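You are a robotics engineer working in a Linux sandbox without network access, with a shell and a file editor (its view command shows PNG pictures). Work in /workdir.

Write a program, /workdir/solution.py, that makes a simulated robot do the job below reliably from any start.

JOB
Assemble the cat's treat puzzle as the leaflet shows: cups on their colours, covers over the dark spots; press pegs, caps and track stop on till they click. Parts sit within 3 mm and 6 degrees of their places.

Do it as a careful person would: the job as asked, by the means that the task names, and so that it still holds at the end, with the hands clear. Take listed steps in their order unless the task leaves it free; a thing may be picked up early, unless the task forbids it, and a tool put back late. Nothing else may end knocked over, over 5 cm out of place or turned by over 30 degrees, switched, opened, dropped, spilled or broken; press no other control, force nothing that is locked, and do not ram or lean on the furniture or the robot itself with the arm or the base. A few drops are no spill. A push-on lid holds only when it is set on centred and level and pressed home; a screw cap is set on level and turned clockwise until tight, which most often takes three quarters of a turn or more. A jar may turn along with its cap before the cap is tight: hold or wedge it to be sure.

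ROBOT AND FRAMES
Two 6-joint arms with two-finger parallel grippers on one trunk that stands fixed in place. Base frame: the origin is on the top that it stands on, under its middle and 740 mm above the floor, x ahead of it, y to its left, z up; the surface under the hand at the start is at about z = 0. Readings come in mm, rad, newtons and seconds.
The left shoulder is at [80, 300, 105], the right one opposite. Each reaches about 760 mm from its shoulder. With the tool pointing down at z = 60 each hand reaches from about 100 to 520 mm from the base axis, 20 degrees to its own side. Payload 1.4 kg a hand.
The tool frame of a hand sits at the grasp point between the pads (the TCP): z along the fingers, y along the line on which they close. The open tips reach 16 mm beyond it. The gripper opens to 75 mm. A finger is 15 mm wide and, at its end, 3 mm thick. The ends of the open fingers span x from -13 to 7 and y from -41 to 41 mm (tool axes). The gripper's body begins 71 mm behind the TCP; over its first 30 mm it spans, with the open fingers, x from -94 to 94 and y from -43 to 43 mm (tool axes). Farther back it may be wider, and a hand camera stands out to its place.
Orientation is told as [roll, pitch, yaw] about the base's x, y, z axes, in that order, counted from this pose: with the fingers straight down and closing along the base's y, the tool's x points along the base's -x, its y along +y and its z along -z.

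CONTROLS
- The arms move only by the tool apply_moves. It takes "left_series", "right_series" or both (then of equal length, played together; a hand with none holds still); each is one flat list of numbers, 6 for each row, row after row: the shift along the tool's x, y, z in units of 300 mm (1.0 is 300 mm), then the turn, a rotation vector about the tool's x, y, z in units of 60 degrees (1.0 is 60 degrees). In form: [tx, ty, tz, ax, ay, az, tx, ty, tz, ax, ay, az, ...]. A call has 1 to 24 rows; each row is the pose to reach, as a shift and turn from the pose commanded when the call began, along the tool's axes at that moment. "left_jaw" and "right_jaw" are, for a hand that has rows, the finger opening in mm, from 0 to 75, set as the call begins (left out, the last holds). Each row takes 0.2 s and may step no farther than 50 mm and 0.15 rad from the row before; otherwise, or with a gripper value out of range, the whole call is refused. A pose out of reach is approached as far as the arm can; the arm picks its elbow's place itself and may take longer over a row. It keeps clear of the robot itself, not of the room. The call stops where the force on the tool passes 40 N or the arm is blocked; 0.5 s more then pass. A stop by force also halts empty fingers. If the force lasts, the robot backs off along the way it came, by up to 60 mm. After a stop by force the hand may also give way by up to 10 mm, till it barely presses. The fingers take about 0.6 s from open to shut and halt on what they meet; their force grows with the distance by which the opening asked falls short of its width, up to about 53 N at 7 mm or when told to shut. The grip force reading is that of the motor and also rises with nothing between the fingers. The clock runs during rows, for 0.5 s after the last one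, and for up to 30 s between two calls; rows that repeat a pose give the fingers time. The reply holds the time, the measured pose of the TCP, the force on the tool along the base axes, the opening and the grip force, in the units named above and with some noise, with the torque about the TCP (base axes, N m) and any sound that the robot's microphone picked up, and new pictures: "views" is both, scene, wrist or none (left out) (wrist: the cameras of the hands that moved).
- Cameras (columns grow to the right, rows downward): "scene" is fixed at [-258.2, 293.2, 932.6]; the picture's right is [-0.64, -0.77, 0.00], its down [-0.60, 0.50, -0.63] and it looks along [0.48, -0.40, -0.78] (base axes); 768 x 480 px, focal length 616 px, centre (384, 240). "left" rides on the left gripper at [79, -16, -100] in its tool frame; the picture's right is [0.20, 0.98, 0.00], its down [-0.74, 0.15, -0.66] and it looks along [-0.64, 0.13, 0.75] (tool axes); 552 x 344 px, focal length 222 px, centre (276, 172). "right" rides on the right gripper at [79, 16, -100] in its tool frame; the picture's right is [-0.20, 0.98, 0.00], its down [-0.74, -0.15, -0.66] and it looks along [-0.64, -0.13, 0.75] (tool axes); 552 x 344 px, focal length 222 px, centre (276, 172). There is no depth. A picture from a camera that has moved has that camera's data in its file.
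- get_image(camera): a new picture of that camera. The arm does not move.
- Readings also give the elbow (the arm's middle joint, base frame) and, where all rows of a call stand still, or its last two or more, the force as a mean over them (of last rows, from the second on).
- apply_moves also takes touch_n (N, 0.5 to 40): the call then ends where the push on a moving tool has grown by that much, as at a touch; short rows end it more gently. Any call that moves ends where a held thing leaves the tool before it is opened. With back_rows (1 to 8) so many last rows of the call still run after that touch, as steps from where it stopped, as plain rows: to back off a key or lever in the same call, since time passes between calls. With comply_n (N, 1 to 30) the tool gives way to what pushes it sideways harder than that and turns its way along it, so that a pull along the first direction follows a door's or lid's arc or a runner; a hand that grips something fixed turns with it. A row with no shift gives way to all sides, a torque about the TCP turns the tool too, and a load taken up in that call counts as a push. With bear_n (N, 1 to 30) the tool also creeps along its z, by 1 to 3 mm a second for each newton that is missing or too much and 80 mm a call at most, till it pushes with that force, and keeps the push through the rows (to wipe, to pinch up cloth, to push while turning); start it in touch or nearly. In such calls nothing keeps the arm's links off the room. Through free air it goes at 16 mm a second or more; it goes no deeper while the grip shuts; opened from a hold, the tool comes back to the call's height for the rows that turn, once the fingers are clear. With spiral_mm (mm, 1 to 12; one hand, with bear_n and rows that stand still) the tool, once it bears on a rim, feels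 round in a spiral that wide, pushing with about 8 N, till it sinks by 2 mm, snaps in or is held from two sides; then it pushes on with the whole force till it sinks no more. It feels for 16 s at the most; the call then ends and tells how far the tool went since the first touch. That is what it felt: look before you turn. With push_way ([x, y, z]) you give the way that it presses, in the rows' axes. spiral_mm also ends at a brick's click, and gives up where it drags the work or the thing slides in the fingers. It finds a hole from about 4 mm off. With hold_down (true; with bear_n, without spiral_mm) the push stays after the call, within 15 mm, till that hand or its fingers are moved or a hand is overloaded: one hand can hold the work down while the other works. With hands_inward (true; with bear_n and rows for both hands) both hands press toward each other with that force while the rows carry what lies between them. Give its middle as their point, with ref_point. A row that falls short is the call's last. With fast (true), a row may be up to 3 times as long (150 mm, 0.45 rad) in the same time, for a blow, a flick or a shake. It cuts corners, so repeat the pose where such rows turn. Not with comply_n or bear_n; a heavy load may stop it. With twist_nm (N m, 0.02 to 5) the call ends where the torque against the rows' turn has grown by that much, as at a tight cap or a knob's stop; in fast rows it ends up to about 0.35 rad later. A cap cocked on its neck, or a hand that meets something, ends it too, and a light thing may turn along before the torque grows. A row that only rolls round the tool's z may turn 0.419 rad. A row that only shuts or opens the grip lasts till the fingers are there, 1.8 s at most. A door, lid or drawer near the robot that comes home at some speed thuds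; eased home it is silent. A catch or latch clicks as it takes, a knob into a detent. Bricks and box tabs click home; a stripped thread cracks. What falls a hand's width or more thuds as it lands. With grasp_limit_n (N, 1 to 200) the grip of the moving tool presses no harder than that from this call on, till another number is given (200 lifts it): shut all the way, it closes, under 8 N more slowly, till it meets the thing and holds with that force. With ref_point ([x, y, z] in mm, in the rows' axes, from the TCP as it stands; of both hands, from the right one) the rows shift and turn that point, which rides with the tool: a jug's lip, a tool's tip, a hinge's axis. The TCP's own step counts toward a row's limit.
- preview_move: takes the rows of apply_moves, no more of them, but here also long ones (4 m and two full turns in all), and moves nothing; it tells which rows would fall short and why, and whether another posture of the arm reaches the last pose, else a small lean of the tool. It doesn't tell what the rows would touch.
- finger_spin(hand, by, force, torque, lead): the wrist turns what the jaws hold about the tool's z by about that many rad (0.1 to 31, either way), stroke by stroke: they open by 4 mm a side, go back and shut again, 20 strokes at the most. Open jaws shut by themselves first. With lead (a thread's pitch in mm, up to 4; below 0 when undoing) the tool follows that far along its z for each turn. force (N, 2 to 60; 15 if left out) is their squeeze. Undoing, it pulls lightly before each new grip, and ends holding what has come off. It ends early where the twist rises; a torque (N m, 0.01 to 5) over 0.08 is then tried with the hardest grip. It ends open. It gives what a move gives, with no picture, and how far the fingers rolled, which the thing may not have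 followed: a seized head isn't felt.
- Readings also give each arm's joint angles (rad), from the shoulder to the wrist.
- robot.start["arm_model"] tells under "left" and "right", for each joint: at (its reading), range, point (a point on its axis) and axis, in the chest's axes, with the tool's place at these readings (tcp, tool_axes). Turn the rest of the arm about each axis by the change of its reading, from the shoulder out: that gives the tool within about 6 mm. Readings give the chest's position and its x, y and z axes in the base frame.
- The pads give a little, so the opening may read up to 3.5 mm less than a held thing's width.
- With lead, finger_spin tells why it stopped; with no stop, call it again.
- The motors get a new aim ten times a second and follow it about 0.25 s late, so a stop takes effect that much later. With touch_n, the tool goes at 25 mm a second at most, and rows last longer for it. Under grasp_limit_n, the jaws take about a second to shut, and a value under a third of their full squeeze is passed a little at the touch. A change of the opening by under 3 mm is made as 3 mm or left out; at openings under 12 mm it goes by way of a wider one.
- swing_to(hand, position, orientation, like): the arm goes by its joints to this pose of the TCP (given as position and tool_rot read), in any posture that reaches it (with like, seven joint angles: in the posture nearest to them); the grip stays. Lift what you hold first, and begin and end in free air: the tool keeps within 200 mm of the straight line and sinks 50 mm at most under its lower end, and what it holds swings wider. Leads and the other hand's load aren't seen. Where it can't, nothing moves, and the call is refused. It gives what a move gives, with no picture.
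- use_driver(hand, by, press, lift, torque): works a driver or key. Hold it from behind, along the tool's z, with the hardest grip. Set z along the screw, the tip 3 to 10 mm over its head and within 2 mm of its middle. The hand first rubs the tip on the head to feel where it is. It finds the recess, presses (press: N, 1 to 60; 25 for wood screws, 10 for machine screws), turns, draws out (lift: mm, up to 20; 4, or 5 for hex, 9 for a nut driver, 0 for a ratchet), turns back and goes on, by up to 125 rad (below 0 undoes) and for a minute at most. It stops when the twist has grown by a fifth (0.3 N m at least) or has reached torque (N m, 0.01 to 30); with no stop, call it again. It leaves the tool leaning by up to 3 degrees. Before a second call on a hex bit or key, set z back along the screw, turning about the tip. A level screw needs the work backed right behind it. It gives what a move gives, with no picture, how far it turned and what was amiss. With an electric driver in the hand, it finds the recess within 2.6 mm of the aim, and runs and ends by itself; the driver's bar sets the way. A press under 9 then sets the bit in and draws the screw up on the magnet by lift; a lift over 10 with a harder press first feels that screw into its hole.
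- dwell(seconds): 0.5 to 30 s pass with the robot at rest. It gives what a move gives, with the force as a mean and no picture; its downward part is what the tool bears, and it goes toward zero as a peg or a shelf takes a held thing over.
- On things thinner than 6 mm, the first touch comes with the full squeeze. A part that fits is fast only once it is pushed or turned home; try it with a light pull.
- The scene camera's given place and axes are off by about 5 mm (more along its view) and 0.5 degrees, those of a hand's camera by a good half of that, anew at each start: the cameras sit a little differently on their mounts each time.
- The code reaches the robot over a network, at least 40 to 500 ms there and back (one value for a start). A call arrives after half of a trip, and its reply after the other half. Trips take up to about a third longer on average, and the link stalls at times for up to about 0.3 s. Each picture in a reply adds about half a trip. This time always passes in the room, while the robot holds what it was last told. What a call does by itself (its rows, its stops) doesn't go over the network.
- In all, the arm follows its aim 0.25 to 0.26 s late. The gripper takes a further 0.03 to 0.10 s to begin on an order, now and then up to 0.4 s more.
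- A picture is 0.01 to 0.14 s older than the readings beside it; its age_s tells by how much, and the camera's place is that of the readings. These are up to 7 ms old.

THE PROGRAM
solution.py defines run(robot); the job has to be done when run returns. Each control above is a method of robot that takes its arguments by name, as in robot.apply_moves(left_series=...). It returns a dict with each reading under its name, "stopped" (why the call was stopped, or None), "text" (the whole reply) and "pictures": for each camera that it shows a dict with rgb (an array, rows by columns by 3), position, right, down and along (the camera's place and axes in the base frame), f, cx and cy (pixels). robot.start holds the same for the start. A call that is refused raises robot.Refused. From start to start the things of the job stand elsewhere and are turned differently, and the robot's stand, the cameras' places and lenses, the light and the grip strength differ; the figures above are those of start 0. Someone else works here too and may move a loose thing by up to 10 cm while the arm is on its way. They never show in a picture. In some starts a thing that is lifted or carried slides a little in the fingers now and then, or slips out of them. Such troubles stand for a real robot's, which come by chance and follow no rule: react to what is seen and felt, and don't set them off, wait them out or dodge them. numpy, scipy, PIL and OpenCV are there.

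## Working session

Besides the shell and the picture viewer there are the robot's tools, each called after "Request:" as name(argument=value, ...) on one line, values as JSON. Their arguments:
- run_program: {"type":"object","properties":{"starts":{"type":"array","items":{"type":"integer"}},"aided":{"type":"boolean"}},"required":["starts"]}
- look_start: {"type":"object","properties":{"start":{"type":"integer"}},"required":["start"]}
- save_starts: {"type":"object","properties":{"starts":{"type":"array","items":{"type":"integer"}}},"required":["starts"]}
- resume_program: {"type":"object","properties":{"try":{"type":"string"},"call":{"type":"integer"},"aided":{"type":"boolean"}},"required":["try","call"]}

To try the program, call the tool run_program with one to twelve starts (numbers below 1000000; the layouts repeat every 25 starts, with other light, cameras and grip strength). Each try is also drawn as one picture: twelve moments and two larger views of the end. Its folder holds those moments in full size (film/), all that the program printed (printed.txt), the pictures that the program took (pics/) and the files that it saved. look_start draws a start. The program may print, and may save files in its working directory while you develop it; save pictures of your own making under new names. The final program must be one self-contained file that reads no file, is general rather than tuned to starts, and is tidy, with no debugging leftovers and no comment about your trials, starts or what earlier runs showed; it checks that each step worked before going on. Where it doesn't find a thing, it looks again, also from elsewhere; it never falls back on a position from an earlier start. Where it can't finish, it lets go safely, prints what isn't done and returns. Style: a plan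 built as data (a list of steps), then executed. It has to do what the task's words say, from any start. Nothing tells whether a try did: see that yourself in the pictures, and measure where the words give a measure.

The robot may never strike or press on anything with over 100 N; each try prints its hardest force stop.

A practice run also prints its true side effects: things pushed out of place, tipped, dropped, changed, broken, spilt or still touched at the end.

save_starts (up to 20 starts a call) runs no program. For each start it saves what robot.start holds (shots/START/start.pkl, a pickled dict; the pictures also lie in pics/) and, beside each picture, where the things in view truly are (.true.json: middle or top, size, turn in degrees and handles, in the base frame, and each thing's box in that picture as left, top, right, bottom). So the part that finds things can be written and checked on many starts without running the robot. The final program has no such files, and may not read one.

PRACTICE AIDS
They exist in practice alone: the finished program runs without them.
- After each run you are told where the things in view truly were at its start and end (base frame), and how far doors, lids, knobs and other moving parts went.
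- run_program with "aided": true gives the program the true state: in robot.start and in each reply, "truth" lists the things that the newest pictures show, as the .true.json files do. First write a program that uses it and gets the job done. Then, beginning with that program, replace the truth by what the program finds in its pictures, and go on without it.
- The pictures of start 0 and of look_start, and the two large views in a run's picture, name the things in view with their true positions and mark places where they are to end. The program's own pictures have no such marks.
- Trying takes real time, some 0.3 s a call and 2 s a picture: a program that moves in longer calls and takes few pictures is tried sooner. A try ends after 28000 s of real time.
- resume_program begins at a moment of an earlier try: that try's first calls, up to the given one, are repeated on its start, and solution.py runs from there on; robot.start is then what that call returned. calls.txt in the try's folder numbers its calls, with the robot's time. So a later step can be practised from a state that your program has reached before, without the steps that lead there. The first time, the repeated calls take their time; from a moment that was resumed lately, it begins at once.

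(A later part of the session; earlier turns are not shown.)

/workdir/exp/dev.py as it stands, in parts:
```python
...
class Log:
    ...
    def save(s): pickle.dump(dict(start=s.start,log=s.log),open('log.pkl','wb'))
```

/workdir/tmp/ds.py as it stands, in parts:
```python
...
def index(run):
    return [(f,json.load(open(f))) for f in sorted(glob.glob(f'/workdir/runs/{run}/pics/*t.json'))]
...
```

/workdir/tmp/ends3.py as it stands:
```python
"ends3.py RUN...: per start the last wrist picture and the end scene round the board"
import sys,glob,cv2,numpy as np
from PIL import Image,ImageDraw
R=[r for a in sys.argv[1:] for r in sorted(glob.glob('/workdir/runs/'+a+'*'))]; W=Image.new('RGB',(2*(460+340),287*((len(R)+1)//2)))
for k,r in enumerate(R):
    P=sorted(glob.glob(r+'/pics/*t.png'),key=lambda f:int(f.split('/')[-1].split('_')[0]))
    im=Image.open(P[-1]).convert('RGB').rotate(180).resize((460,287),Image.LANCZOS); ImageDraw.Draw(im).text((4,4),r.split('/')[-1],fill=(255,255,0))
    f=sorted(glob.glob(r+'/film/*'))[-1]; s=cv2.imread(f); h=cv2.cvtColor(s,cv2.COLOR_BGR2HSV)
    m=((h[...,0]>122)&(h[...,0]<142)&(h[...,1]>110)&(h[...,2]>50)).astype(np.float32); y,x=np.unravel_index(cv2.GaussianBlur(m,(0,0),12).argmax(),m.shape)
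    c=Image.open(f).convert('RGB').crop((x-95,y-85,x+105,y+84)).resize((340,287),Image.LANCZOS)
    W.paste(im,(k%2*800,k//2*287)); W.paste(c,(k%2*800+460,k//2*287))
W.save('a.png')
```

Request:
run_program(starts=[93,94,95,96,97,98])

```text
start 93: the program ran to its end; ended at 1203 s after 598 calls; force stops 0; side effects: none; picture: runs/050_start93/film.png
truly, at the start (base frame, mm): puzzle board middle [325.0, -299.0, 23.0], turned -88.0 degrees; red treat cup middle [70.0, 78.0, 22.0], turned -42.0 degrees; yellow treat cup middle [276.0, -9.0, 22.0], turned -25.0 degrees; green treat cup middle [508.0, -37.0, 22.0], turned -92.0 degrees; blue treat cup middle [177.0, 70.0, 22.0], turned -58.0 degrees; teal slider middle [359.0, -574.0, 16.0], turned -155.0 degrees; teal slider middle [316.0, -757.0, 16.0], turned 89.0 degrees; teal slider middle [125.0, -564.0, 16.0], turned -30.0 degrees; swivel cover middle [446.0, 36.0, 13.0], turned 18.0 degrees; swivel cover middle [78.0, -106.0, 13.0], turned -104.0 degrees; track stop middle [479.0, -262.0, 10.0], turned -50.0 degrees; pivot cap middle [469.0, 104.0, 9.0], turned -118.0 degrees; pivot cap middle [443.0, 189.0, 9.0], turned 108.0 degrees; orange peg middle [396.0, -725.0, 8.0], turned 69.0 degrees; orange peg middle [276.0, -512.0, 8.0], turned 10.0 degrees; orange peg middle [362.0, -654.0, 8.0], turned -85.0 degrees
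truly, at the end (base frame, mm): puzzle board middle [324.0, -298.0, 23.0], turned -88.0 degrees; red treat cup middle [381.0, -149.0, 38.0], turned -132.0 degrees; yellow treat cup middle [384.0, -209.0, 38.0], turned -110.0 degrees; green treat cup middle [388.0, -269.0, 38.0], turned 36.0 degrees; blue treat cup middle [390.0, -329.0, 38.0], turned -148.0 degrees; teal slider middle [254.0, -173.0, 46.0], turned -88.0 degrees; teal slider middle [258.0, -262.0, 46.0], turned -88.0 degrees; teal slider middle [257.0, -217.0, 46.0], turned 93.0 degrees; swivel cover middle [323.0, -271.0, 43.0], turned -88.0 degrees; swivel cover middle [319.0, -171.0, 43.0], turned -88.0 degrees; track stop middle [261.0, -311.0, 37.0], turned 35.0 degrees; pivot cap middle [318.0, -148.0, 48.0], turned -130.0 degrees; pivot cap middle [322.0, -248.0, 48.0], turned -58.0 degrees; orange peg middle [339.0, -383.0, 49.0], turned -38.0 degrees; orange peg middle [404.0, -417.0, 49.0], turned -123.0 degrees; orange peg middle [381.0, -382.0, 49.0], turned -125.0 degrees
track stop: the part slipped out
the puzzle is assembled

start 94: the program ran to its end; ended at 1286 s after 616 calls; force stops 0; side effects: none; picture: runs/050_start94/film.png
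truly, at the start (base frame, mm): puzzle board middle [190.0, -14.0, 23.0], turned 100.0 degrees; red treat cup middle [329.0, 274.0, 22.0], turned 93.0 degrees; yellow treat cup middle [204.0, 258.0, 22.0], turned -13.0 degrees; green treat cup middle [572.0, 318.0, 22.0], turned 129.0 degrees; blue treat cup middle [483.0, 315.0, 22.0], turned 53.0 degrees; teal slider middle [369.0, 112.0, 16.0], turned -130.0 degrees; teal slider middle [427.0, 12.0, 16.0], turned -168.0 degrees; teal slider middle [414.0, -363.0, 16.0], turned -178.0 degrees; swivel cover middle [313.0, 369.0, 13.0], turned 173.0 degrees; swivel cover middle [465.0, 464.0, 13.0], turned 139.0 degrees; track stop middle [390.0, -436.0, 10.0], turned 173.0 degrees; pivot cap middle [360.0, 185.0, 9.0], turned -19.0 degrees; pivot cap middle [361.0, 35.0, 9.0], turned -87.0 degrees; orange peg middle [443.0, -118.0, 8.0], turned 5.0 degrees; orange peg middle [297.0, -362.0, 8.0], turned -11.0 degrees; orange peg middle [399.0, -51.0, 8.0], turned -31.0 degrees
truly, at the end (base frame, mm): puzzle board middle [190.0, -14.0, 23.0], turned 100.0 degrees; red treat cup middle [154.0, -170.0, 38.0], turned 74.0 degrees; yellow treat cup middle [143.0, -109.0, 38.0], turned 16.0 degrees; green treat cup middle [132.0, -52.0, 38.0], turned 48.0 degrees; blue treat cup middle [122.0, 8.0, 38.0], turned 80.0 degrees; teal slider middle [261.0, -40.0, 46.0], turned -80.0 degrees; teal slider middle [269.0, -85.0, 46.0], turned -79.0 degrees; teal slider middle [277.0, -129.0, 46.0], turned -80.0 degrees; swivel cover middle [213.0, -140.0, 43.0], turned 100.0 degrees; swivel cover middle [195.0, -41.0, 43.0], turned 101.0 degrees; track stop middle [251.0, 8.0, 37.0], turned 103.0 degrees; pivot cap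 middle [199.0, -63.0, 48.0], turned 22.0 degrees; pivot cap middle [217.0, -162.0, 48.0], turned -135.0 degrees; orange peg middle [110.0, 132.0, 49.0], turned -146.0 degrees; orange peg middle [123.0, 61.0, 49.0], turned 162.0 degrees; orange peg middle [137.0, 100.0, 49.0], turned -134.0 degrees
slider 1: the part is not to be had where it was thought to be
the puzzle is assembled

start 95: the program ran to its end; ended at 1321 s after 629 calls; force stops 1, the hardest at 40 N; side effects: none; picture: runs/050_start95/film.png
truly, at the start (base frame, mm): puzzle board middle [322.0, -295.0, 23.0], turned -93.0 degrees; red treat cup middle [442.0, 1.0, 22.0], turned 30.0 degrees; yellow treat cup middle [121.0, -174.0, 22.0], turned -178.0 degrees; green treat cup middle [98.0, -80.0, 22.0], turned -167.0 degrees; blue treat cup middle [349.0, -21.0, 22.0], turned 117.0 degrees; teal slider middle [107.0, -638.0, 16.0], turned -144.0 degrees; teal slider middle [451.0, -557.0, 16.0], turned -173.0 degrees; teal slider middle [352.0, -712.0, 16.0], turned -95.0 degrees; swivel cover middle [380.0, 131.0, 13.0], turned 69.0 degrees; swivel cover middle [122.0, 5.0, 13.0], turned -22.0 degrees; track stop middle [543.0, -671.0, 10.0], turned -77.0 degrees; pivot cap middle [246.0, 168.0, 9.0], turned -117.0 degrees; pivot cap middle [418.0, -79.0, 9.0], turned -161.0 degrees; orange peg middle [100.0, -481.0, 8.0], turned -28.0 degrees; orange peg middle [438.0, -688.0, 8.0], turned -38.0 degrees; orange peg middle [123.0, -369.0, 8.0], turned 85.0 degrees
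truly, at the end (base frame, mm): puzzle board middle [322.0, -295.0, 23.0], turned -93.0 degrees; red treat cup middle [394.0, -152.0, 38.0], turned -21.0 degrees; yellow treat cup middle [391.0, -212.0, 38.0], turned 60.0 degrees; green treat cup middle [388.0, -273.0, 38.0], turned 84.0 degrees; blue treat cup middle [384.0, -331.0, 38.0], turned 31.0 degrees; teal slider middle [264.0, -208.0, 46.0], turned 88.0 degrees; teal slider middle [266.0, -164.0, 46.0], turned -94.0 degrees; teal slider middle [260.0, -252.0, 46.0], turned 88.0 degrees; swivel cover middle [324.0, -268.0, 43.0], turned -93.0 degrees; swivel cover middle [329.0, -167.0, 43.0], turned -93.0 degrees; track stop middle [258.0, -301.0, 37.0], turned -112.0 degrees; pivot cap middle [325.0, -245.0, 48.0], turned 149.0 degrees; pivot cap middle [331.0, -145.0, 48.0], turned 88.0 degrees; orange peg middle [306.0, -416.0, 49.0], turned 87.0 degrees; orange peg middle [347.0, -418.0, 49.0], turned -9.0 degrees; orange peg middle [389.0, -421.0, 49.0], turned -138.0 degrees
slider 2: the part is not to be had where it was thought to be
slider 3: the fingers did not close on the part
cap 1: the part has shifted in the fingers
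cap 1: the part has shifted in the fingers
the puzzle is assembled

start 96: the program ran to its end; ended at 1300 s after 628 calls; force stops 1, the hardest at 40 N; side effects: none; picture: runs/050_start96/film.png
truly, at the start (base frame, mm): puzzle board middle [322.0, 307.0, 23.0], turned -90.0 degrees; red treat cup middle [80.0, 700.0, 22.0], turned -46.0 degrees; yellow treat cup middle [269.0, 563.0, 22.0], turned -78.0 degrees; green treat cup middle [452.0, 694.0, 22.0], turned -134.0 degrees; blue treat cup middle [68.0, 535.0, 22.0], turned 131.0 degrees; teal slider middle [128.0, -92.0, 16.0], turned 59.0 degrees; teal slider middle [220.0, -5.0, 16.0], turned -88.0 degrees; teal slider middle [330.0, 63.0, 16.0], turned 103.0 degrees; swivel cover middle [580.0, 552.0, 13.0], turned 49.0 degrees; swivel cover middle [175.0, 549.0, 13.0], turned -135.0 degrees; track stop middle [491.0, 330.0, 10.0], turned -164.0 degrees; pivot cap middle [140.0, 374.0, 9.0], turned -92.0 degrees; pivot cap middle [497.0, 432.0, 9.0], turned -8.0 degrees; orange peg middle [269.0, -112.0, 8.0], turned 121.0 degrees; orange peg middle [478.0, 238.0, 8.0], turned -91.0 degrees; orange peg middle [177.0, 266.0, 8.0], turned -62.0 degrees
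truly, at the end (base frame, mm): puzzle board middle [322.0, 308.0, 23.0], turned -90.0 degrees; red treat cup middle [386.0, 454.0, 38.0], turned -120.0 degrees; yellow treat cup middle [386.0, 394.0, 38.0], turned -168.0 degrees; green treat cup middle [385.0, 334.0, 38.0], turned 92.0 degrees; blue treat cup middle [387.0, 274.0, 38.0], turned 41.0 degrees; teal slider middle [258.0, 345.0, 46.0], turned -90.0 degrees; teal slider middle [257.0, 391.0, 46.0], turned 90.0 degrees; teal slider middle [257.0, 436.0, 46.0], turned -89.0 degrees; swivel cover middle [322.0, 335.0, 43.0], turned -90.0 degrees; swivel cover middle [322.0, 435.0, 43.0], turned -90.0 degrees; track stop middle [258.0, 297.0, 37.0], turned 131.0 degrees; pivot cap middle [322.0, 458.0, 48.0], turned 116.0 degrees; pivot cap middle [322.0, 358.0, 48.0], turned -10.0 degrees; orange peg middle [312.0, 185.0, 49.0], turned 3.0 degrees; orange peg middle [375.0, 149.0, 49.0], turned 97.0 degrees; orange peg middle [354.0, 186.0, 49.0], turned -61.0 degrees
peg 3: the part is not to be had where it was thought to be
the puzzle is assembled

start 97: the program ran to its end; ended at 1486 s after 659 calls; force stops 0; side effects: none; picture: runs/050_start97/film.png
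truly, at the start (base frame, mm): puzzle board middle [350.0, 44.0, 23.0], turned 103.0 degrees; red treat cup middle [484.0, 418.0, 22.0], turned -10.0 degrees; yellow treat cup middle [271.0, 375.0, 22.0], turned -67.0 degrees; green treat cup middle [404.0, 460.0, 22.0], turned 92.0 degrees; blue treat cup middle [166.0, 29.0, 22.0], turned 71.0 degrees; teal slider middle [366.0, -224.0, 16.0], turned -153.0 degrees; teal slider middle [146.0, -203.0, 16.0], turned -139.0 degrees; teal slider middle [275.0, -301.0, 16.0], turned -150.0 degrees; swivel cover middle [291.0, 472.0, 13.0], turned -5.0 degrees; swivel cover middle [191.0, 469.0, 13.0], turned -79.0 degrees; track stop middle [451.0, -247.0, 10.0], turned 103.0 degrees; pivot cap middle [222.0, 288.0, 9.0], turned 40.0 degrees; pivot cap middle [270.0, 606.0, 9.0], turned 146.0 degrees; orange peg middle [514.0, -270.0, 8.0], turned -169.0 degrees; orange peg middle [88.0, -39.0, 8.0], turned -107.0 degrees; orange peg middle [482.0, -348.0, 8.0], turned -43.0 degrees
truly, at the end (base frame, mm): puzzle board middle [349.0, 44.0, 23.0], turned 103.0 degrees; yellow treat cup middle [305.0, -55.0, 38.0], turned -17.0 degrees; green treat cup middle [292.0, 4.0, 38.0], turned 86.0 degrees; blue treat cup middle [280.0, 63.0, 38.0], turned -46.0 degrees; teal slider middle [439.0, -67.0, 46.0], turned -78.0 degrees; teal slider middle [419.0, 20.0, 46.0], turned -78.0 degrees; teal slider middle [430.0, -24.0, 46.0], turned -78.0 degrees; swivel cover middle [378.0, -80.0, 43.0], turned 102.0 degrees; swivel cover middle [356.0, 17.0, 43.0], turned 102.0 degrees; track stop middle [410.0, 68.0, 37.0], turned -43.0 degrees; pivot cap middle [382.0, -102.0, 48.0], turned -127.0 degrees; pivot cap middle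 [360.0, -5.0, 48.0], turned -6.0 degrees; orange peg middle [320.0, 125.0, 49.0], turned -62.0 degrees; orange peg middle [263.0, 187.0, 49.0], turned 154.0 degrees; orange peg middle [304.0, 196.0, 49.0], turned -157.0 degrees; orange peg middle [292.0, 156.0, 49.0], turned 42.0 degrees
track stop: the part is not to be had where it was thought to be
peg 2: the table is not where it should be
peg 6: the part has shifted in the fingers
blue cup: the part slipped out
the puzzle is assembled

start 98: the program ran to its end; ended at 1430 s after 607 calls; force stops 0; side effects: none; picture: runs/050_start98/film.png
truly, at the start (base frame, mm): puzzle board middle [385.0, -286.0, 23.0], turned -90.0 degrees; red treat cup middle [492.0, 17.0, 22.0], turned 98.0 degrees; yellow treat cup middle [255.0, 34.0, 22.0], turned 108.0 degrees; green treat cup middle [377.0, 217.0, 22.0], turned 101.0 degrees; blue treat cup middle [411.0, 40.0, 22.0], turned -131.0 degrees; teal slider middle [178.0, -545.0, 16.0], turned -90.0 degrees; teal slider middle [323.0, -771.0, 16.0], turned 135.0 degrees; teal slider middle [287.0, -542.0, 16.0], turned 75.0 degrees; swivel cover middle [95.0, 92.0, 13.0], turned 5.0 degrees; swivel cover middle [194.0, -145.0, 13.0], turned 122.0 degrees; track stop middle [578.0, -695.0, 10.0], turned -125.0 degrees; pivot cap middle [315.0, 7.0, 9.0], turned -32.0 degrees; pivot cap middle [242.0, 125.0, 9.0], turned 153.0 degrees; orange peg middle [150.0, -288.0, 8.0], turned 65.0 degrees; orange peg middle [198.0, -359.0, 8.0], turned 25.0 degrees; orange peg middle [383.0, -687.0, 8.0], turned 95.0 degrees
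truly, at the end (base frame, mm): puzzle board middle [385.0, -286.0, 23.0], turned -90.0 degrees; red treat cup middle [448.0, -139.0, 38.0], turned -136.0 degrees; yellow treat cup middle [449.0, -199.0, 38.0], turned 18.0 degrees; green treat cup middle [448.0, -259.0, 38.0], turned -79.0 degrees; blue treat cup middle [450.0, -319.0, 38.0], turned 107.0 degrees; teal slider middle [321.0, -204.0, 46.0], turned 91.0 degrees; teal slider middle [321.0, -249.0, 46.0], turned -90.0 degrees; teal slider middle [320.0, -159.0, 46.0], turned -89.0 degrees; swivel cover middle [384.0, -259.0, 43.0], turned -90.0 degrees; swivel cover middle [385.0, -159.0, 43.0], turned -90.0 degrees; track stop middle [321.0, -297.0, 37.0], turned 54.0 degrees; pivot cap middle [384.0, -136.0, 48.0], turned -108.0 degrees; pivot cap middle [385.0, -236.0, 48.0], turned -117.0 degrees; orange peg middle [396.0, -372.0, 49.0], turned -82.0 degrees; orange peg middle [418.0, -408.0, 49.0], turned 76.0 degrees; orange peg middle [376.0, -408.0, 49.0], turned 78.0 degrees
the puzzle is assembled
```

```bash
cd /workdir/tmp
cat > meas3.py <<'EOF'
src=open('meas.py').read()
i=src.index('D={'); j=src.index('G={}')
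D='''D={93:"324 -298 -88|cup 381 -149 38|cup 384 -209 38|cup 388 -269 38|cup 390 -329 38|slider 254 -173 46 -88|slider 258 -262 46 -88|slider 257 -217 46 93|cover 323 -271 43 -88|cover 319 -171 43 -88|stop 261 -311 37|cap 318 -148 48|cap 322 -248 48|peg 339 -383 49|peg 404 -417 49|peg 381 -382 49",
94:"190 -14 100|cup 154 -170 38|cup 143 -109 38|cup 132 -52 38|cup 122 8 38|slider 261 -40 46 -80|slider 269 -85 46 -79|slider 277 -129 46 -80|cover 213 -140 43 100|cover 195 -41 43 101|stop 251 8 37|cap 199 -63 48|cap 217 -162 48|peg 110 132 49|peg 123 61 49|peg 137 100 49",
95:"322 -295 -93|cup 394 -152 38|cup 391 -212 38|cup 388 -273 38|cup 384 -331 38|slider 264 -208 46 88|slider 266 -164 46 -94|slider 260 -252 46 88|cover 324 -268 43 -93|cover 329 -167 43 -93|stop 258 -301 37|cap 325 -245 48|cap 331 -145 48|peg 306 -416 49|peg 347 -418 49|peg 389 -421 49",
96:"322 308 -90|cup 386 454 38|cup 386 394 38|cup 385 334 38|cup 387 274 38|slider 258 345 46 -90|slider 257 391 46 90|slider 257 436 46 -89|cover 322 335 43 -90|cover 322 435 43 -90|stop 258 297 37|cap 322 458 48|cap 322 358 48|peg 312 185 49|peg 375 149 49|peg 354 186 49",
97:"349 44 103|cup 305 -55 38|cup 292 4 38|cup 280 63 38|slider 439 -67 46 -78|slider 419 20 46 -78|slider 430 -24 46 -78|cover 378 -80 43 102|cover 356 17 43 102|stop 410 68 37|cap 382 -102 48|cap 360 -5 48|peg 320 125 49|peg 263 187 49|peg 304 196 49|peg 292 156 49",
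98:"385 -286 -90|cup 448 -139 38|cup 449 -199 38|cup 448 -259 38|cup 450 -319 38|slider 321 -204 46 91|slider 321 -249 46 -90|slider 320 -159 46 -89|cover 384 -259 43 -90|cover 385 -159 43 -90|stop 321 -297 37|cap 384 -136 48|cap 385 -236 48|peg 396 -372 49|peg 418 -408 49|peg 376 -408 49"}
'''
exec(src[:i]+D+src[j:])
EOF
python meas3.py; python ends3.py 050
```

```text
93 cup 2.1 slider 1.6 cover 0.6 stop 0.7 cap 0.8 peg 1.9 | turn 1.0 | slider u [0.2, 0.1, -0.3]
94 cup 2.0 slider 1.9 cover 1.3 stop 0.6 cap 1.0 peg 1.0 | turn 1.0 | slider u [0.5, -0.6, -0.8]
95 cup 1.3 slider 1.7 cover 1.2 stop 1.2 cap 1.2 peg 0.9 | turn 1.0 | slider u [-0.8, -0.3, -1.3]
96 cup 1.0 slider 1.4 cover 0.0 stop 0.5 cap 0.0 peg 1.1 | turn 1.0 | slider u [1.4, 0.0, -0.4]
97 cup 1.3 slider 1.5 cover 1.2 stop 1.2 cap 0.8 peg 1.7 | turn 1.0 | slider u [-0.8, -0.7, -1.5]
98 cup 1.4 slider 1.4 cover 1.0 stop 0.5 cap 1.0 peg 1.1 | turn 1.0 | slider u [1.0, 1.4, 0.6]
```

View /workdir/tmp/a.png

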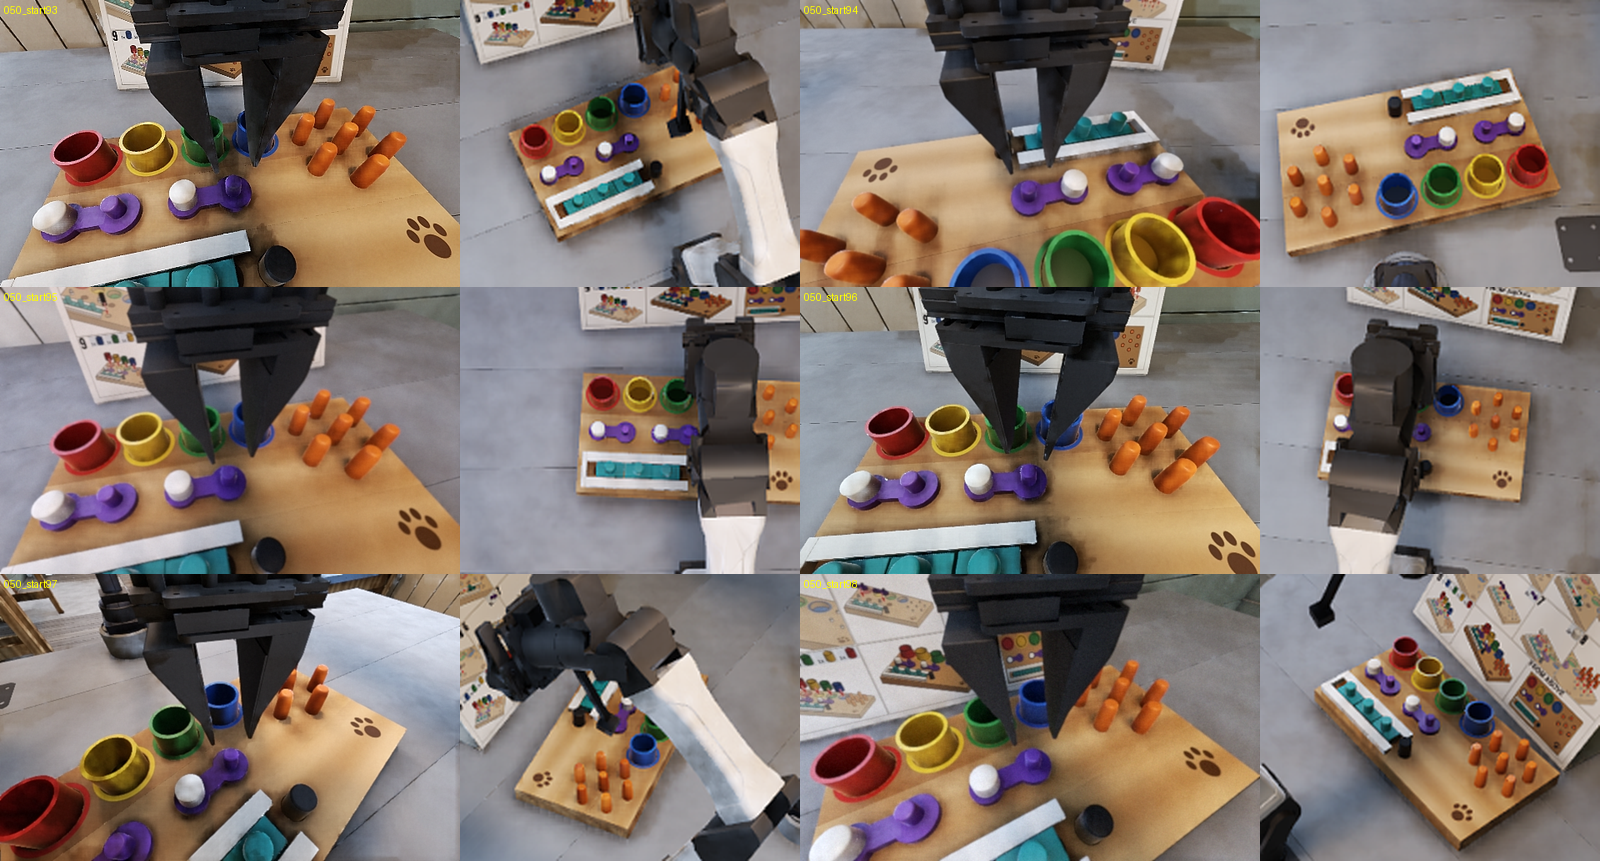

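Request:
run_program(starts=[99,100,101,102,103,104])

```text
start 99: the program ran to its end; ended at 1363 s after 652 calls; force stops 0; side effects: none; picture: runs/051_start99/film.png
truly, at the start (base frame, mm): puzzle board middle [325.0, 0.0, 23.0], turned -90.0 degrees; red treat cup middle [475.0, 322.0, 22.0], turned 58.0 degrees; yellow treat cup middle [419.0, 454.0, 22.0], turned -95.0 degrees; green treat cup middle [217.0, 437.0, 22.0], turned 104.0 degrees; blue treat cup middle [129.0, 26.0, 22.0], turned -170.0 degrees; teal slider middle [193.0, -427.0, 16.0], turned 41.0 degrees; teal slider middle [524.0, -194.0, 16.0], turned -110.0 degrees; teal slider middle [259.0, -248.0, 16.0], turned 0.0 degrees; swivel cover middle [310.0, 408.0, 13.0], turned 124.0 degrees; swivel cover middle [230.0, 251.0, 13.0], turned 16.0 degrees; track stop middle [360.0, -313.0, 10.0], turned -100.0 degrees; pivot cap middle [398.0, 300.0, 9.0], turned 31.0 degrees; pivot cap middle [92.0, 130.0, 9.0], turned 41.0 degrees; orange peg middle [283.0, -379.0, 8.0], turned -88.0 degrees; orange peg middle [213.0, -308.0, 8.0], turned -57.0 degrees; orange peg middle [459.0, -157.0, 8.0], turned 70.0 degrees
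truly, at the end (base frame, mm): puzzle board middle [325.0, 0.0, 23.0], turned -90.0 degrees; red treat cup middle [389.0, 146.0, 38.0], turned -1.0 degrees; yellow treat cup middle [388.0, 86.0, 38.0], turned -109.0 degrees; green treat cup middle [388.0, 26.0, 38.0], turned -180.0 degrees; blue treat cup middle [389.0, -34.0, 38.0], turned 118.0 degrees; teal slider middle [262.0, 39.0, 46.0], turned -90.0 degrees; teal slider middle [260.0, 128.0, 46.0], turned -90.0 degrees; teal slider middle [261.0, 84.0, 46.0], turned -90.0 degrees; swivel cover middle [325.0, 27.0, 43.0], turned -90.0 degrees; swivel cover middle [324.0, 127.0, 43.0], turned -91.0 degrees; track stop middle [261.0, -10.0, 37.0], turned -32.0 degrees; pivot cap middle [325.0, 50.0, 48.0], turned -59.0 degrees; pivot cap middle [325.0, 150.0, 48.0], turned -49.0 degrees; orange peg middle [315.0, -122.0, 49.0], turned 104.0 degrees; orange peg middle [336.0, -86.0, 49.0], turned -174.0 degrees; orange peg middle [378.0, -158.0, 49.0], turned 80.0 degrees
the puzzle is assembled

start 100: the program ran to its end; ended at 1443 s after 622 calls; force stops 0; side effects: none; picture: runs/051_start100/film.png
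truly, at the start (base frame, mm): puzzle board middle [325.0, -200.0, 23.0], turned -90.0 degrees; red treat cup middle [58.0, 75.0, 22.0], turned 88.0 degrees; yellow treat cup middle [503.0, 11.0, 22.0], turned -72.0 degrees; green treat cup middle [233.0, 141.0, 22.0], turned 90.0 degrees; blue treat cup middle [144.0, -18.0, 22.0], turned 26.0 degrees; teal slider middle [238.0, -711.0, 16.0], turned 152.0 degrees; teal slider middle [170.0, -337.0, 16.0], turned 128.0 degrees; teal slider middle [63.0, -487.0, 16.0], turned 159.0 degrees; swivel cover middle [443.0, 115.0, 13.0], turned -150.0 degrees; swivel cover middle [328.0, 57.0, 13.0], turned -36.0 degrees; track stop middle [172.0, -427.0, 10.0], turned -31.0 degrees; pivot cap middle [413.0, 192.0, 9.0], turned -30.0 degrees; pivot cap middle [286.0, 191.0, 9.0], turned -172.0 degrees; orange peg middle [485.0, -554.0, 8.0], turned 124.0 degrees; orange peg middle [506.0, -664.0, 8.0], turned -130.0 degrees; orange peg middle [477.0, -392.0, 8.0], turned 68.0 degrees
truly, at the end (base frame, mm): puzzle board middle [325.0, -200.0, 23.0], turned -90.0 degrees; red treat cup middle [390.0, -53.0, 38.0], turned -1.0 degrees; yellow treat cup middle [389.0, -114.0, 38.0], turned -16.0 degrees; green treat cup middle [388.0, -173.0, 38.0], turned 46.0 degrees; blue treat cup middle [389.0, -233.0, 38.0], turned 69.0 degrees; teal slider middle [261.0, -161.0, 46.0], turned -90.0 degrees; teal slider middle [262.0, -73.0, 46.0], turned -90.0 degrees; teal slider middle [261.0, -117.0, 46.0], turned 90.0 degrees; swivel cover middle [324.0, -173.0, 43.0], turned -90.0 degrees; swivel cover middle [325.0, -72.0, 43.0], turned -90.0 degrees; track stop middle [261.0, -210.0, 37.0], turned 107.0 degrees; pivot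 cap middle [325.0, -150.0, 48.0], turned -15.0 degrees; pivot cap middle [325.0, -50.0, 48.0], turned -111.0 degrees; orange peg middle [378.0, -286.0, 49.0], turned -56.0 degrees; orange peg middle [315.0, -322.0, 49.0], turned 67.0 degrees; orange peg middle [378.0, -358.0, 49.0], turned 113.0 degrees
cap 2: the part has shifted in the fingers
cap 2: the part has shifted in the fingers
the puzzle is assembled

start 101: the program ran to its end; ended at 1395 s after 596 calls; force stops 1, the hardest at 40 N; side effects: none; picture: runs/051_start101/film.png
truly, at the start (base frame, mm): puzzle board middle [325.0, 0.0, 23.0], turned -90.0 degrees; red treat cup middle [306.0, 478.0, 22.0], turned -130.0 degrees; yellow treat cup middle [496.0, 470.0, 22.0], turned -162.0 degrees; green treat cup middle [246.0, 364.0, 22.0], turned 15.0 degrees; blue treat cup middle [74.0, 108.0, 22.0], turned 90.0 degrees; teal slider middle [160.0, 114.0, 16.0], turned 89.0 degrees; teal slider middle [344.0, -317.0, 16.0], turned -108.0 degrees; teal slider middle [437.0, -446.0, 16.0], turned 18.0 degrees; swivel cover middle [557.0, 205.0, 13.0], turned 88.0 degrees; swivel cover middle [217.0, 251.0, 13.0], turned 151.0 degrees; track stop middle [447.0, -231.0, 10.0], turned -58.0 degrees; pivot cap middle [399.0, 435.0, 9.0], turned -130.0 degrees; pivot cap middle [609.0, 297.0, 9.0], turned 67.0 degrees; orange peg middle [188.0, -27.0, 8.0], turned -168.0 degrees; orange peg middle [206.0, -276.0, 8.0], turned -75.0 degrees; orange peg middle [466.0, -343.0, 8.0], turned 9.0 degrees
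truly, at the end (base frame, mm): puzzle board middle [325.0, 0.0, 23.0], turned -90.0 degrees; red treat cup middle [389.0, 146.0, 38.0], turned 140.0 degrees; yellow treat cup middle [390.0, 87.0, 38.0], turned 168.0 degrees; green treat cup middle [389.0, 27.0, 38.0], turned -132.0 degrees; blue treat cup middle [388.0, -33.0, 38.0], turned -4.0 degrees; teal slider middle [261.0, 83.0, 46.0], turned -90.0 degrees; teal slider middle [261.0, 127.0, 46.0], turned -91.0 degrees; teal slider middle [261.0, 39.0, 46.0], turned -91.0 degrees; swivel cover middle [325.0, 26.0, 43.0], turned -90.0 degrees; swivel cover middle [325.0, 127.0, 43.0], turned -90.0 degrees; track stop middle [261.0, -10.0, 37.0], turned 29.0 degrees; pivot cap middle [325.0, 50.0, 48.0], turned 141.0 degrees; pivot cap middle [325.0, 150.0, 48.0], turned -127.0 degrees; orange peg middle [357.0, -122.0, 49.0], turned 63.0 degrees; orange peg middle [336.0, -85.0, 49.0], turned -89.0 degrees; orange peg middle [378.0, -85.0, 49.0], turned -68.0 degrees
slider 1: the part is not to be had where it was thought to be
peg 4: the part has shifted in the fingers
peg 4: the part has shifted in the fingers
the puzzle is assembled

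start 102: the program ran to its end; ended at 1491 s after 752 calls; force stops 0; side effects: none; picture: runs/051_start102/film.png
truly, at the start (base frame, mm): puzzle board middle [229.0, 298.0, 23.0], turned -91.0 degrees; red treat cup middle [88.0, 526.0, 22.0], turned -35.0 degrees; yellow treat cup middle [280.0, 805.0, 22.0], turned 69.0 degrees; green treat cup middle [335.0, 541.0, 22.0], turned 3.0 degrees; blue treat cup middle [138.0, 718.0, 22.0], turned 88.0 degrees; teal slider middle [173.0, -72.0, 16.0], turned -44.0 degrees; teal slider middle [391.0, 109.0, 16.0], turned -75.0 degrees; teal slider middle [411.0, -100.0, 16.0], turned 11.0 degrees; swivel cover middle [367.0, 616.0, 13.0], turned -172.0 degrees; swivel cover middle [432.0, 537.0, 13.0], turned -60.0 degrees; track stop middle [295.0, 10.0, 10.0], turned -59.0 degrees; pivot cap middle [287.0, 729.0, 9.0], turned -173.0 degrees; pivot cap middle [237.0, 689.0, 9.0], turned 18.0 degrees; orange peg middle [263.0, 76.0, 8.0], turned 49.0 degrees; orange peg middle [223.0, 20.0, 8.0], turned 46.0 degrees; orange peg middle [159.0, 46.0, 8.0], turned 53.0 degrees
truly, at the end (base frame, mm): puzzle board middle [229.0, 298.0, 23.0], turned -91.0 degrees; red treat cup middle [295.0, 443.0, 38.0], turned -111.0 degrees; yellow treat cup middle [294.0, 382.0, 38.0], turned -64.0 degrees; green treat cup middle [293.0, 324.0, 38.0], turned -86.0 degrees; blue treat cup middle [292.0, 263.0, 38.0], turned -151.0 degrees; teal slider middle [166.0, 382.0, 46.0], turned -88.0 degrees; teal slider middle [167.0, 428.0, 46.0], turned -91.0 degrees; teal slider middle [166.0, 337.0, 46.0], turned 87.0 degrees; swivel cover middle [230.0, 325.0, 43.0], turned -90.0 degrees;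 swivel cover middle [231.0, 424.0, 43.0], turned -91.0 degrees; track stop middle [165.0, 288.0, 37.0], turned 153.0 degrees; pivot cap middle [230.0, 348.0, 48.0], turned 142.0 degrees; pivot cap middle [231.0, 448.0, 48.0], turned -59.0 degrees; orange peg middle [281.0, 211.0, 49.0], turned -17.0 degrees; orange peg middle [280.0, 139.0, 50.0], turned 63.0 degrees; orange peg middle [302.0, 175.0, 49.0], turned 161.0 degrees
slider 3: the part is still off its place
blue cup: the part has shifted in the fingers
the puzzle is assembled

start 103: the program ran to its end; ended at 1382 s after 645 calls; force stops 0; side effects: none; picture: runs/051_start103/film.png
truly, at the start (base frame, mm): puzzle board middle [311.0, 198.0, 23.0], turned -91.0 degrees; red treat cup middle [635.0, 428.0, 22.0], turned 63.0 degrees; yellow treat cup middle [435.0, 611.0, 22.0], turned 20.0 degrees; green treat cup middle [300.0, 501.0, 22.0], turned -60.0 degrees; blue treat cup middle [457.0, 273.0, 22.0], turned -173.0 degrees; teal slider middle [483.0, 99.0, 16.0], turned 134.0 degrees; teal slider middle [411.0, -163.0, 16.0], turned -179.0 degrees; teal slider middle [279.0, -104.0, 16.0], turned -10.0 degrees; swivel cover middle [368.0, 720.0, 13.0], turned 89.0 degrees; track stop middle [231.0, -270.0, 10.0], turned -68.0 degrees; pivot cap middle [352.0, 438.0, 9.0], turned -104.0 degrees; orange peg middle [539.0, -141.0, 8.0], turned 24.0 degrees; orange peg middle [539.0, -236.0, 8.0], turned -156.0 degrees; orange peg middle [451.0, -73.0, 8.0], turned -133.0 degrees; orange peg middle [316.0, -268.0, 8.0], turned 173.0 degrees; orange peg middle [298.0, -28.0, 8.0], turned -105.0 degrees
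truly, at the end (base frame, mm): puzzle board middle [311.0, 198.0, 23.0], turned -91.0 degrees; red treat cup middle [378.0, 343.0, 38.0], turned -109.0 degrees; yellow treat cup middle [376.0, 282.0, 38.0], turned -76.0 degrees; green treat cup middle [376.0, 223.0, 38.0], turned -152.0 degrees; blue treat cup middle [374.0, 164.0, 38.0], turned 18.0 degrees; teal slider middle [250.0, 327.0, 46.0], turned 89.0 degrees; teal slider middle [249.0, 238.0, 46.0], turned 89.0 degrees; teal slider middle [248.0, 283.0, 46.0], turned -91.0 degrees; swivel cover middle [311.0, 225.0, 43.0], turned -92.0 degrees; swivel cover middle [313.0, 325.0, 43.0], turned -91.0 degrees; track stop middle [247.0, 189.0, 37.0], turned -37.0 degrees; pivot cap middle [314.0, 348.0, 48.0], turned 165.0 degrees; pivot cap middle [312.0, 248.0, 48.0], turned -105.0 degrees; orange peg middle [363.0, 111.0, 49.0], turned 100.0 degrees; orange peg middle [319.0, 39.0, 49.0], turned -174.0 degrees; orange peg middle [383.0, 75.0, 49.0], turned -15.0 degrees
slider 2: the part is not to be had where it was thought to be
the puzzle is assembled

start 104: the program ran to its end; ended at 1364 s after 619 calls; force stops 0; side effects: none; picture: runs/051_start104/film.png
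truly, at the start (base frame, mm): puzzle board middle [325.0, -150.0, 23.0], turned -90.0 degrees; red treat cup middle [294.0, 278.0, 22.0], turned -138.0 degrees; green treat cup middle [120.0, -66.0, 22.0], turned 151.0 degrees; blue treat cup middle [308.0, 118.0, 22.0], turned -138.0 degrees; teal slider middle [407.0, -597.0, 16.0], turned -147.0 degrees; teal slider middle [317.0, -566.0, 16.0], turned -1.0 degrees; teal slider middle [354.0, -453.0, 16.0], turned 111.0 degrees; swivel cover middle [401.0, 216.0, 13.0], turned -179.0 degrees; swivel cover middle [453.0, 313.0, 13.0], turned 81.0 degrees; track stop middle [182.0, -302.0, 10.0], turned 100.0 degrees; pivot cap middle [389.0, 116.0, 9.0], turned 81.0 degrees; pivot cap middle [365.0, 273.0, 9.0], turned -47.0 degrees; orange peg middle [435.0, -459.0, 8.0], turned -5.0 degrees; orange peg middle [176.0, -442.0, 8.0], turned 69.0 degrees; orange peg middle [399.0, -370.0, 8.0], turned -34.0 degrees; orange peg middle [474.0, -191.0, 8.0], turned -5.0 degrees
truly, at the end (base frame, mm): puzzle board middle [325.0, -150.0, 23.0], turned -90.0 degrees; red treat cup middle [389.0, -4.0, 38.0], turned -60.0 degrees; yellow treat cup middle [388.0, -63.0, 38.0], turned 12.0 degrees; green treat cup middle [389.0, -123.0, 38.0], turned 73.0 degrees; blue treat cup middle [389.0, -183.0, 38.0], turned -120.0 degrees; teal slider middle [261.0, -66.0, 46.0], turned 90.0 degrees; teal slider middle [261.0, -23.0, 46.0], turned -90.0 degrees; swivel cover middle [325.0, -24.0, 43.0], turned -90.0 degrees; pivot cap middle [325.0, 0.0, 48.0], turned 125.0 degrees
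slider 1: the part is not to be had where it was thought to be
peg 1: the part slipped out
the puzzle is assembled
```

```bash
cd /workdir; md5sum solution.py solution_v10.py; head -24 solution.py; echo ...; grep -n "^import\|^from" solution.py; grep -n -i "dbg\|debug\|truth\|pickle\|open(\|imwrite\|/workdir\|todo\|trial\|start [0-9]\|run [0-9]" solution.py; grep -n "print(" solution.py; tail -12 solution.py
```

```text
133fad70acafed16392eb4ea39ef95e1  solution.py
133fad70acafed16392eb4ea39ef95e1  solution_v10.py
"""Assembles the cat's treat puzzle.

The hands' cameras calibrate the arms on the board and find the loose parts. The steps of PLAN are then done in the
leaflet's order: a part is fetched (stood up or handed over by way of the table where need be), guided to its place by
sight, felt into it, and checked by its click or in a picture. A step that goes wrong is begun anew from what is seen."""
from contextlib import suppress

import cv2
import numpy as np
from scipy.ndimage import minimum_filter1d, uniform_filter1d
from scipy.spatial.transform import Rotation


# ---------------------------------------------------------------- poses and arm kinematics
DOWN = np.diag([-1.0, 1.0, -1.0])
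ARM_BASE = {"left": np.array([60.0, 300.0]), "right": np.array([60.0, -300.0])}
UPPER, FORE, FORE_BEND, WRIST = 264.0, 252.24, 0.2402, 74.0
TCP_FROM_WRIST = np.array([44.0, 0.0, 166.3])
JOINT_LOW = np.array([-2.58, -1.535, 0.035, -1.535, -1.535, -2.059])
JOINT_HIGH = np.array([2.58, 2.059, 3.054, 1.535, 1.535, 2.059])
deg = np.radians


def rot(axis, angle):
...
6:from contextlib import suppress
8:import cv2
9:import numpy as np
10:from scipy.ndimage import minimum_filter1d, uniform_filter1d
11:from scipy.spatial.transform import Rotation
2436:                print(f"looking round: {trouble}")
2451:                print(f"{name}: {trouble}")
2480:    print("not done: " + ", ".join(step[0] for step in left) if left else "the puzzle is assembled")
            except self.troubles as trouble:
                self.recover(trouble)


def run(robot):
    job, left = Job(robot), list(PLAN)
    if job.prepare():
        while left and job.do(*left[0]):
            left.pop(0)
        left = left or [step for step in PLAN if not job.do(*step)]
    job.finish()
    print("not done: " + ", ".join(step[0] for step in left) if left else "the puzzle is assembled")
```

```bash
cd /workdir; md5sum solution.py solution_v10.py; wc -l solution.py; cd tmp; cat ends3.py; python ends3.py 051
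```

```text
133fad70acafed16392eb4ea39ef95e1  solution.py
133fad70acafed16392eb4ea39ef95e1  solution_v10.py
2480 solution.py
"ends3.py RUN...: per start the last wrist picture and the end scene round the board"
import sys,glob,cv2,numpy as np
from PIL import Image,ImageDraw
R=[r for a in sys.argv[1:] for r in sorted(glob.glob('/workdir/runs/'+a+'*'))]; W=Image.new('RGB',(2*(460+340),287*((len(R)+1)//2)))
for k,r in enumerate(R):
    P=sorted(glob.glob(r+'/pics/*t.png'),key=lambda f:int(f.split('/')[-1].split('_')[0]))
    im=Image.open(P[-1]).convert('RGB').rotate(180).resize((460,287),Image.LANCZOS); ImageDraw.Draw(im).text((4,4),r.split('/')[-1],fill=(255,255,0))
    f=sorted(glob.glob(r+'/film/*'))[-1]; s=cv2.imread(f); h=cv2.cvtColor(s,cv2.COLOR_BGR2HSV)
    m=((h[...,0]>122)&(h[...,0]<142)&(h[...,1]>110)&(h[...,2]>50)).astype(np.float32); y,x=np.unravel_index(cv2.GaussianBlur(m,(0,0),12).argmax(),m.shape)
    c=Image.open(f).convert('RGB').crop((x-95,y-85,x+105,y+84)).resize((340,287),Image.LANCZOS)
    W.paste(im,(k%2*800,k//2*287)); W.paste(c,(k%2*800+460,k//2*287))
W.save('a.png')
```

View /workdir/tmp/a.png

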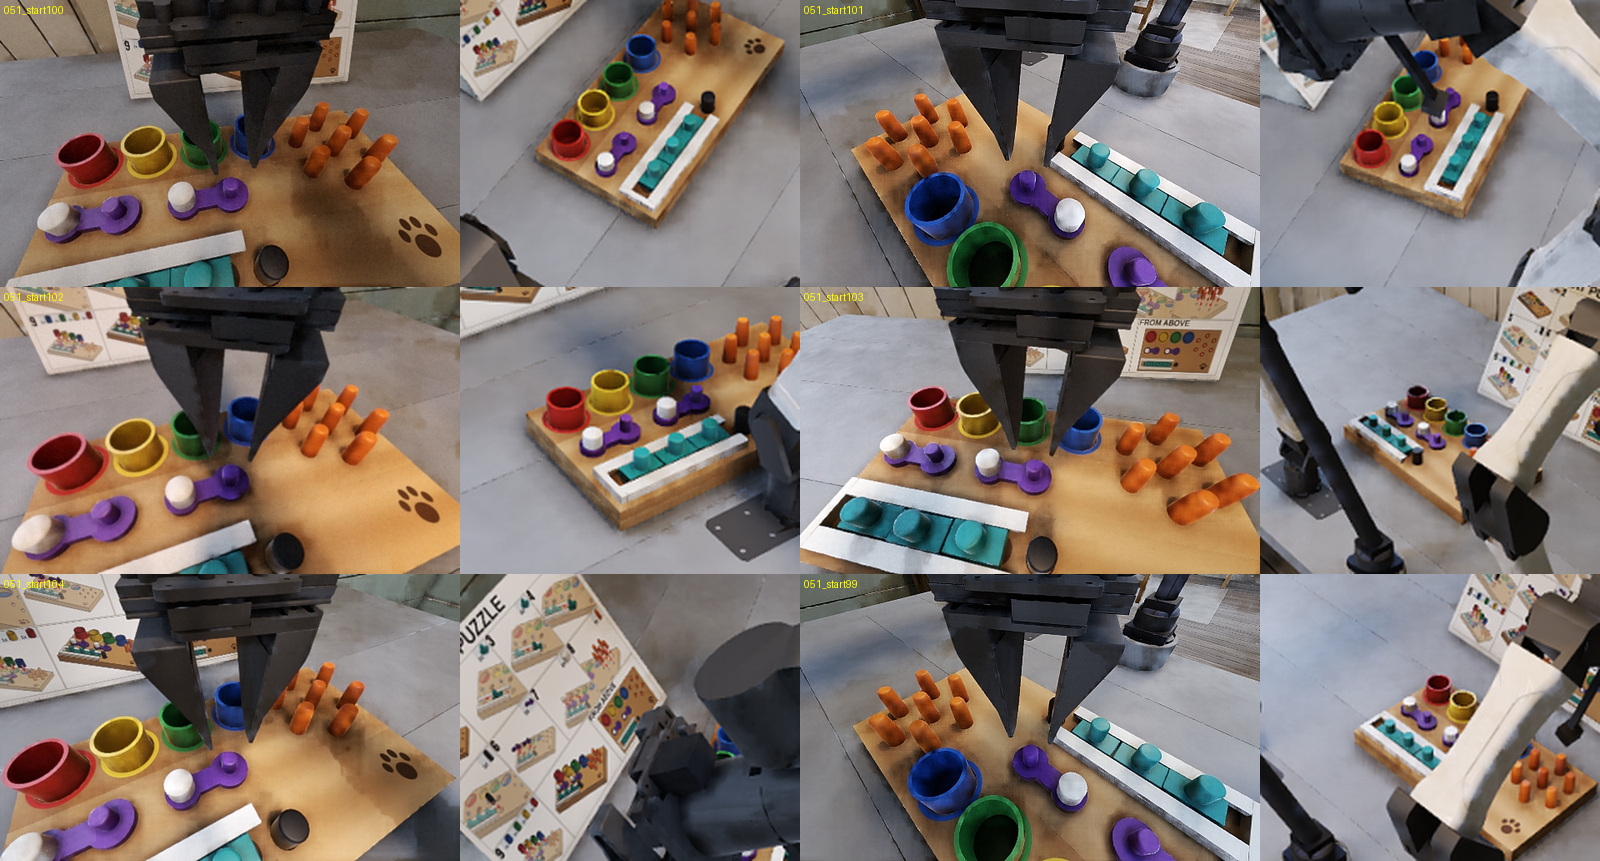

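```bash
cd /workdir; ls -d runs/051*; for r in runs/051*; do echo == $r; ls $r; tail -n 25 $r/printed.txt; done
```

```text
runs/051_start100
runs/051_start101
runs/051_start102
runs/051_start103
runs/051_start104
runs/051_start99
== runs/051_start100
calls.txt
film
film.png
pics
printed.txt
solution.py
cap 2: the part has shifted in the fingers
cap 2: the part has shifted in the fingers
the puzzle is assembled
== runs/051_start101
calls.txt
film
film.png
pics
printed.txt
solution.py
slider 1: the part is not to be had where it was thought to be
peg 4: the part has shifted in the fingers
peg 4: the part has shifted in the fingers
the puzzle is assembled
== runs/051_start102
calls.txt
film
film.png
pics
printed.txt
solution.py
slider 3: the part is still off its place
blue cup: the part has shifted in the fingers
the puzzle is assembled
== runs/051_start103
calls.txt
film
film.png
pics
printed.txt
solution.py
slider 2: the part is not to be had where it was thought to be
the puzzle is assembled
== runs/051_start104
calls.txt
film
film.png
pics
printed.txt
solution.py
slider 1: the part is not to be had where it was thought to be
peg 1: the part slipped out
the puzzle is assembled
== runs/051_start99
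calls.txt
film
film.png
pics
printed.txt
solution.py
the puzzle is assembled
```

```bash
cd /workdir/tmp; cat > last_pics.py <<'E'
import sys,glob
from PIL import Image,ImageDraw
r=sys.argv[1]; n=int(sys.argv[2]); out=sys.argv[3]
P=sorted(glob.glob(r+'/pics/*.png'),key=lambda f:int(f.split('/')[-1].split('_')[0]))
P=[p for p in P if not p.endswith('scene.png')][-n:]
W=Image.new('RGB',(552*3,344*((n+2)//3)))
for k,p in enumerate(P):
    im=Image.open(p).convert('RGB').rotate(180); ImageDraw.Draw(im).text((4,4),p.split('/')[-1],fill=(255,255,0)); W.paste(im,(k%3*552,k//3*344))
W.save(out)
E
python last_pics.py ../runs/051_start102 12 b.png; python last_pics.py ../runs/051_start104 12 c.png
```

```text
(no output)
```

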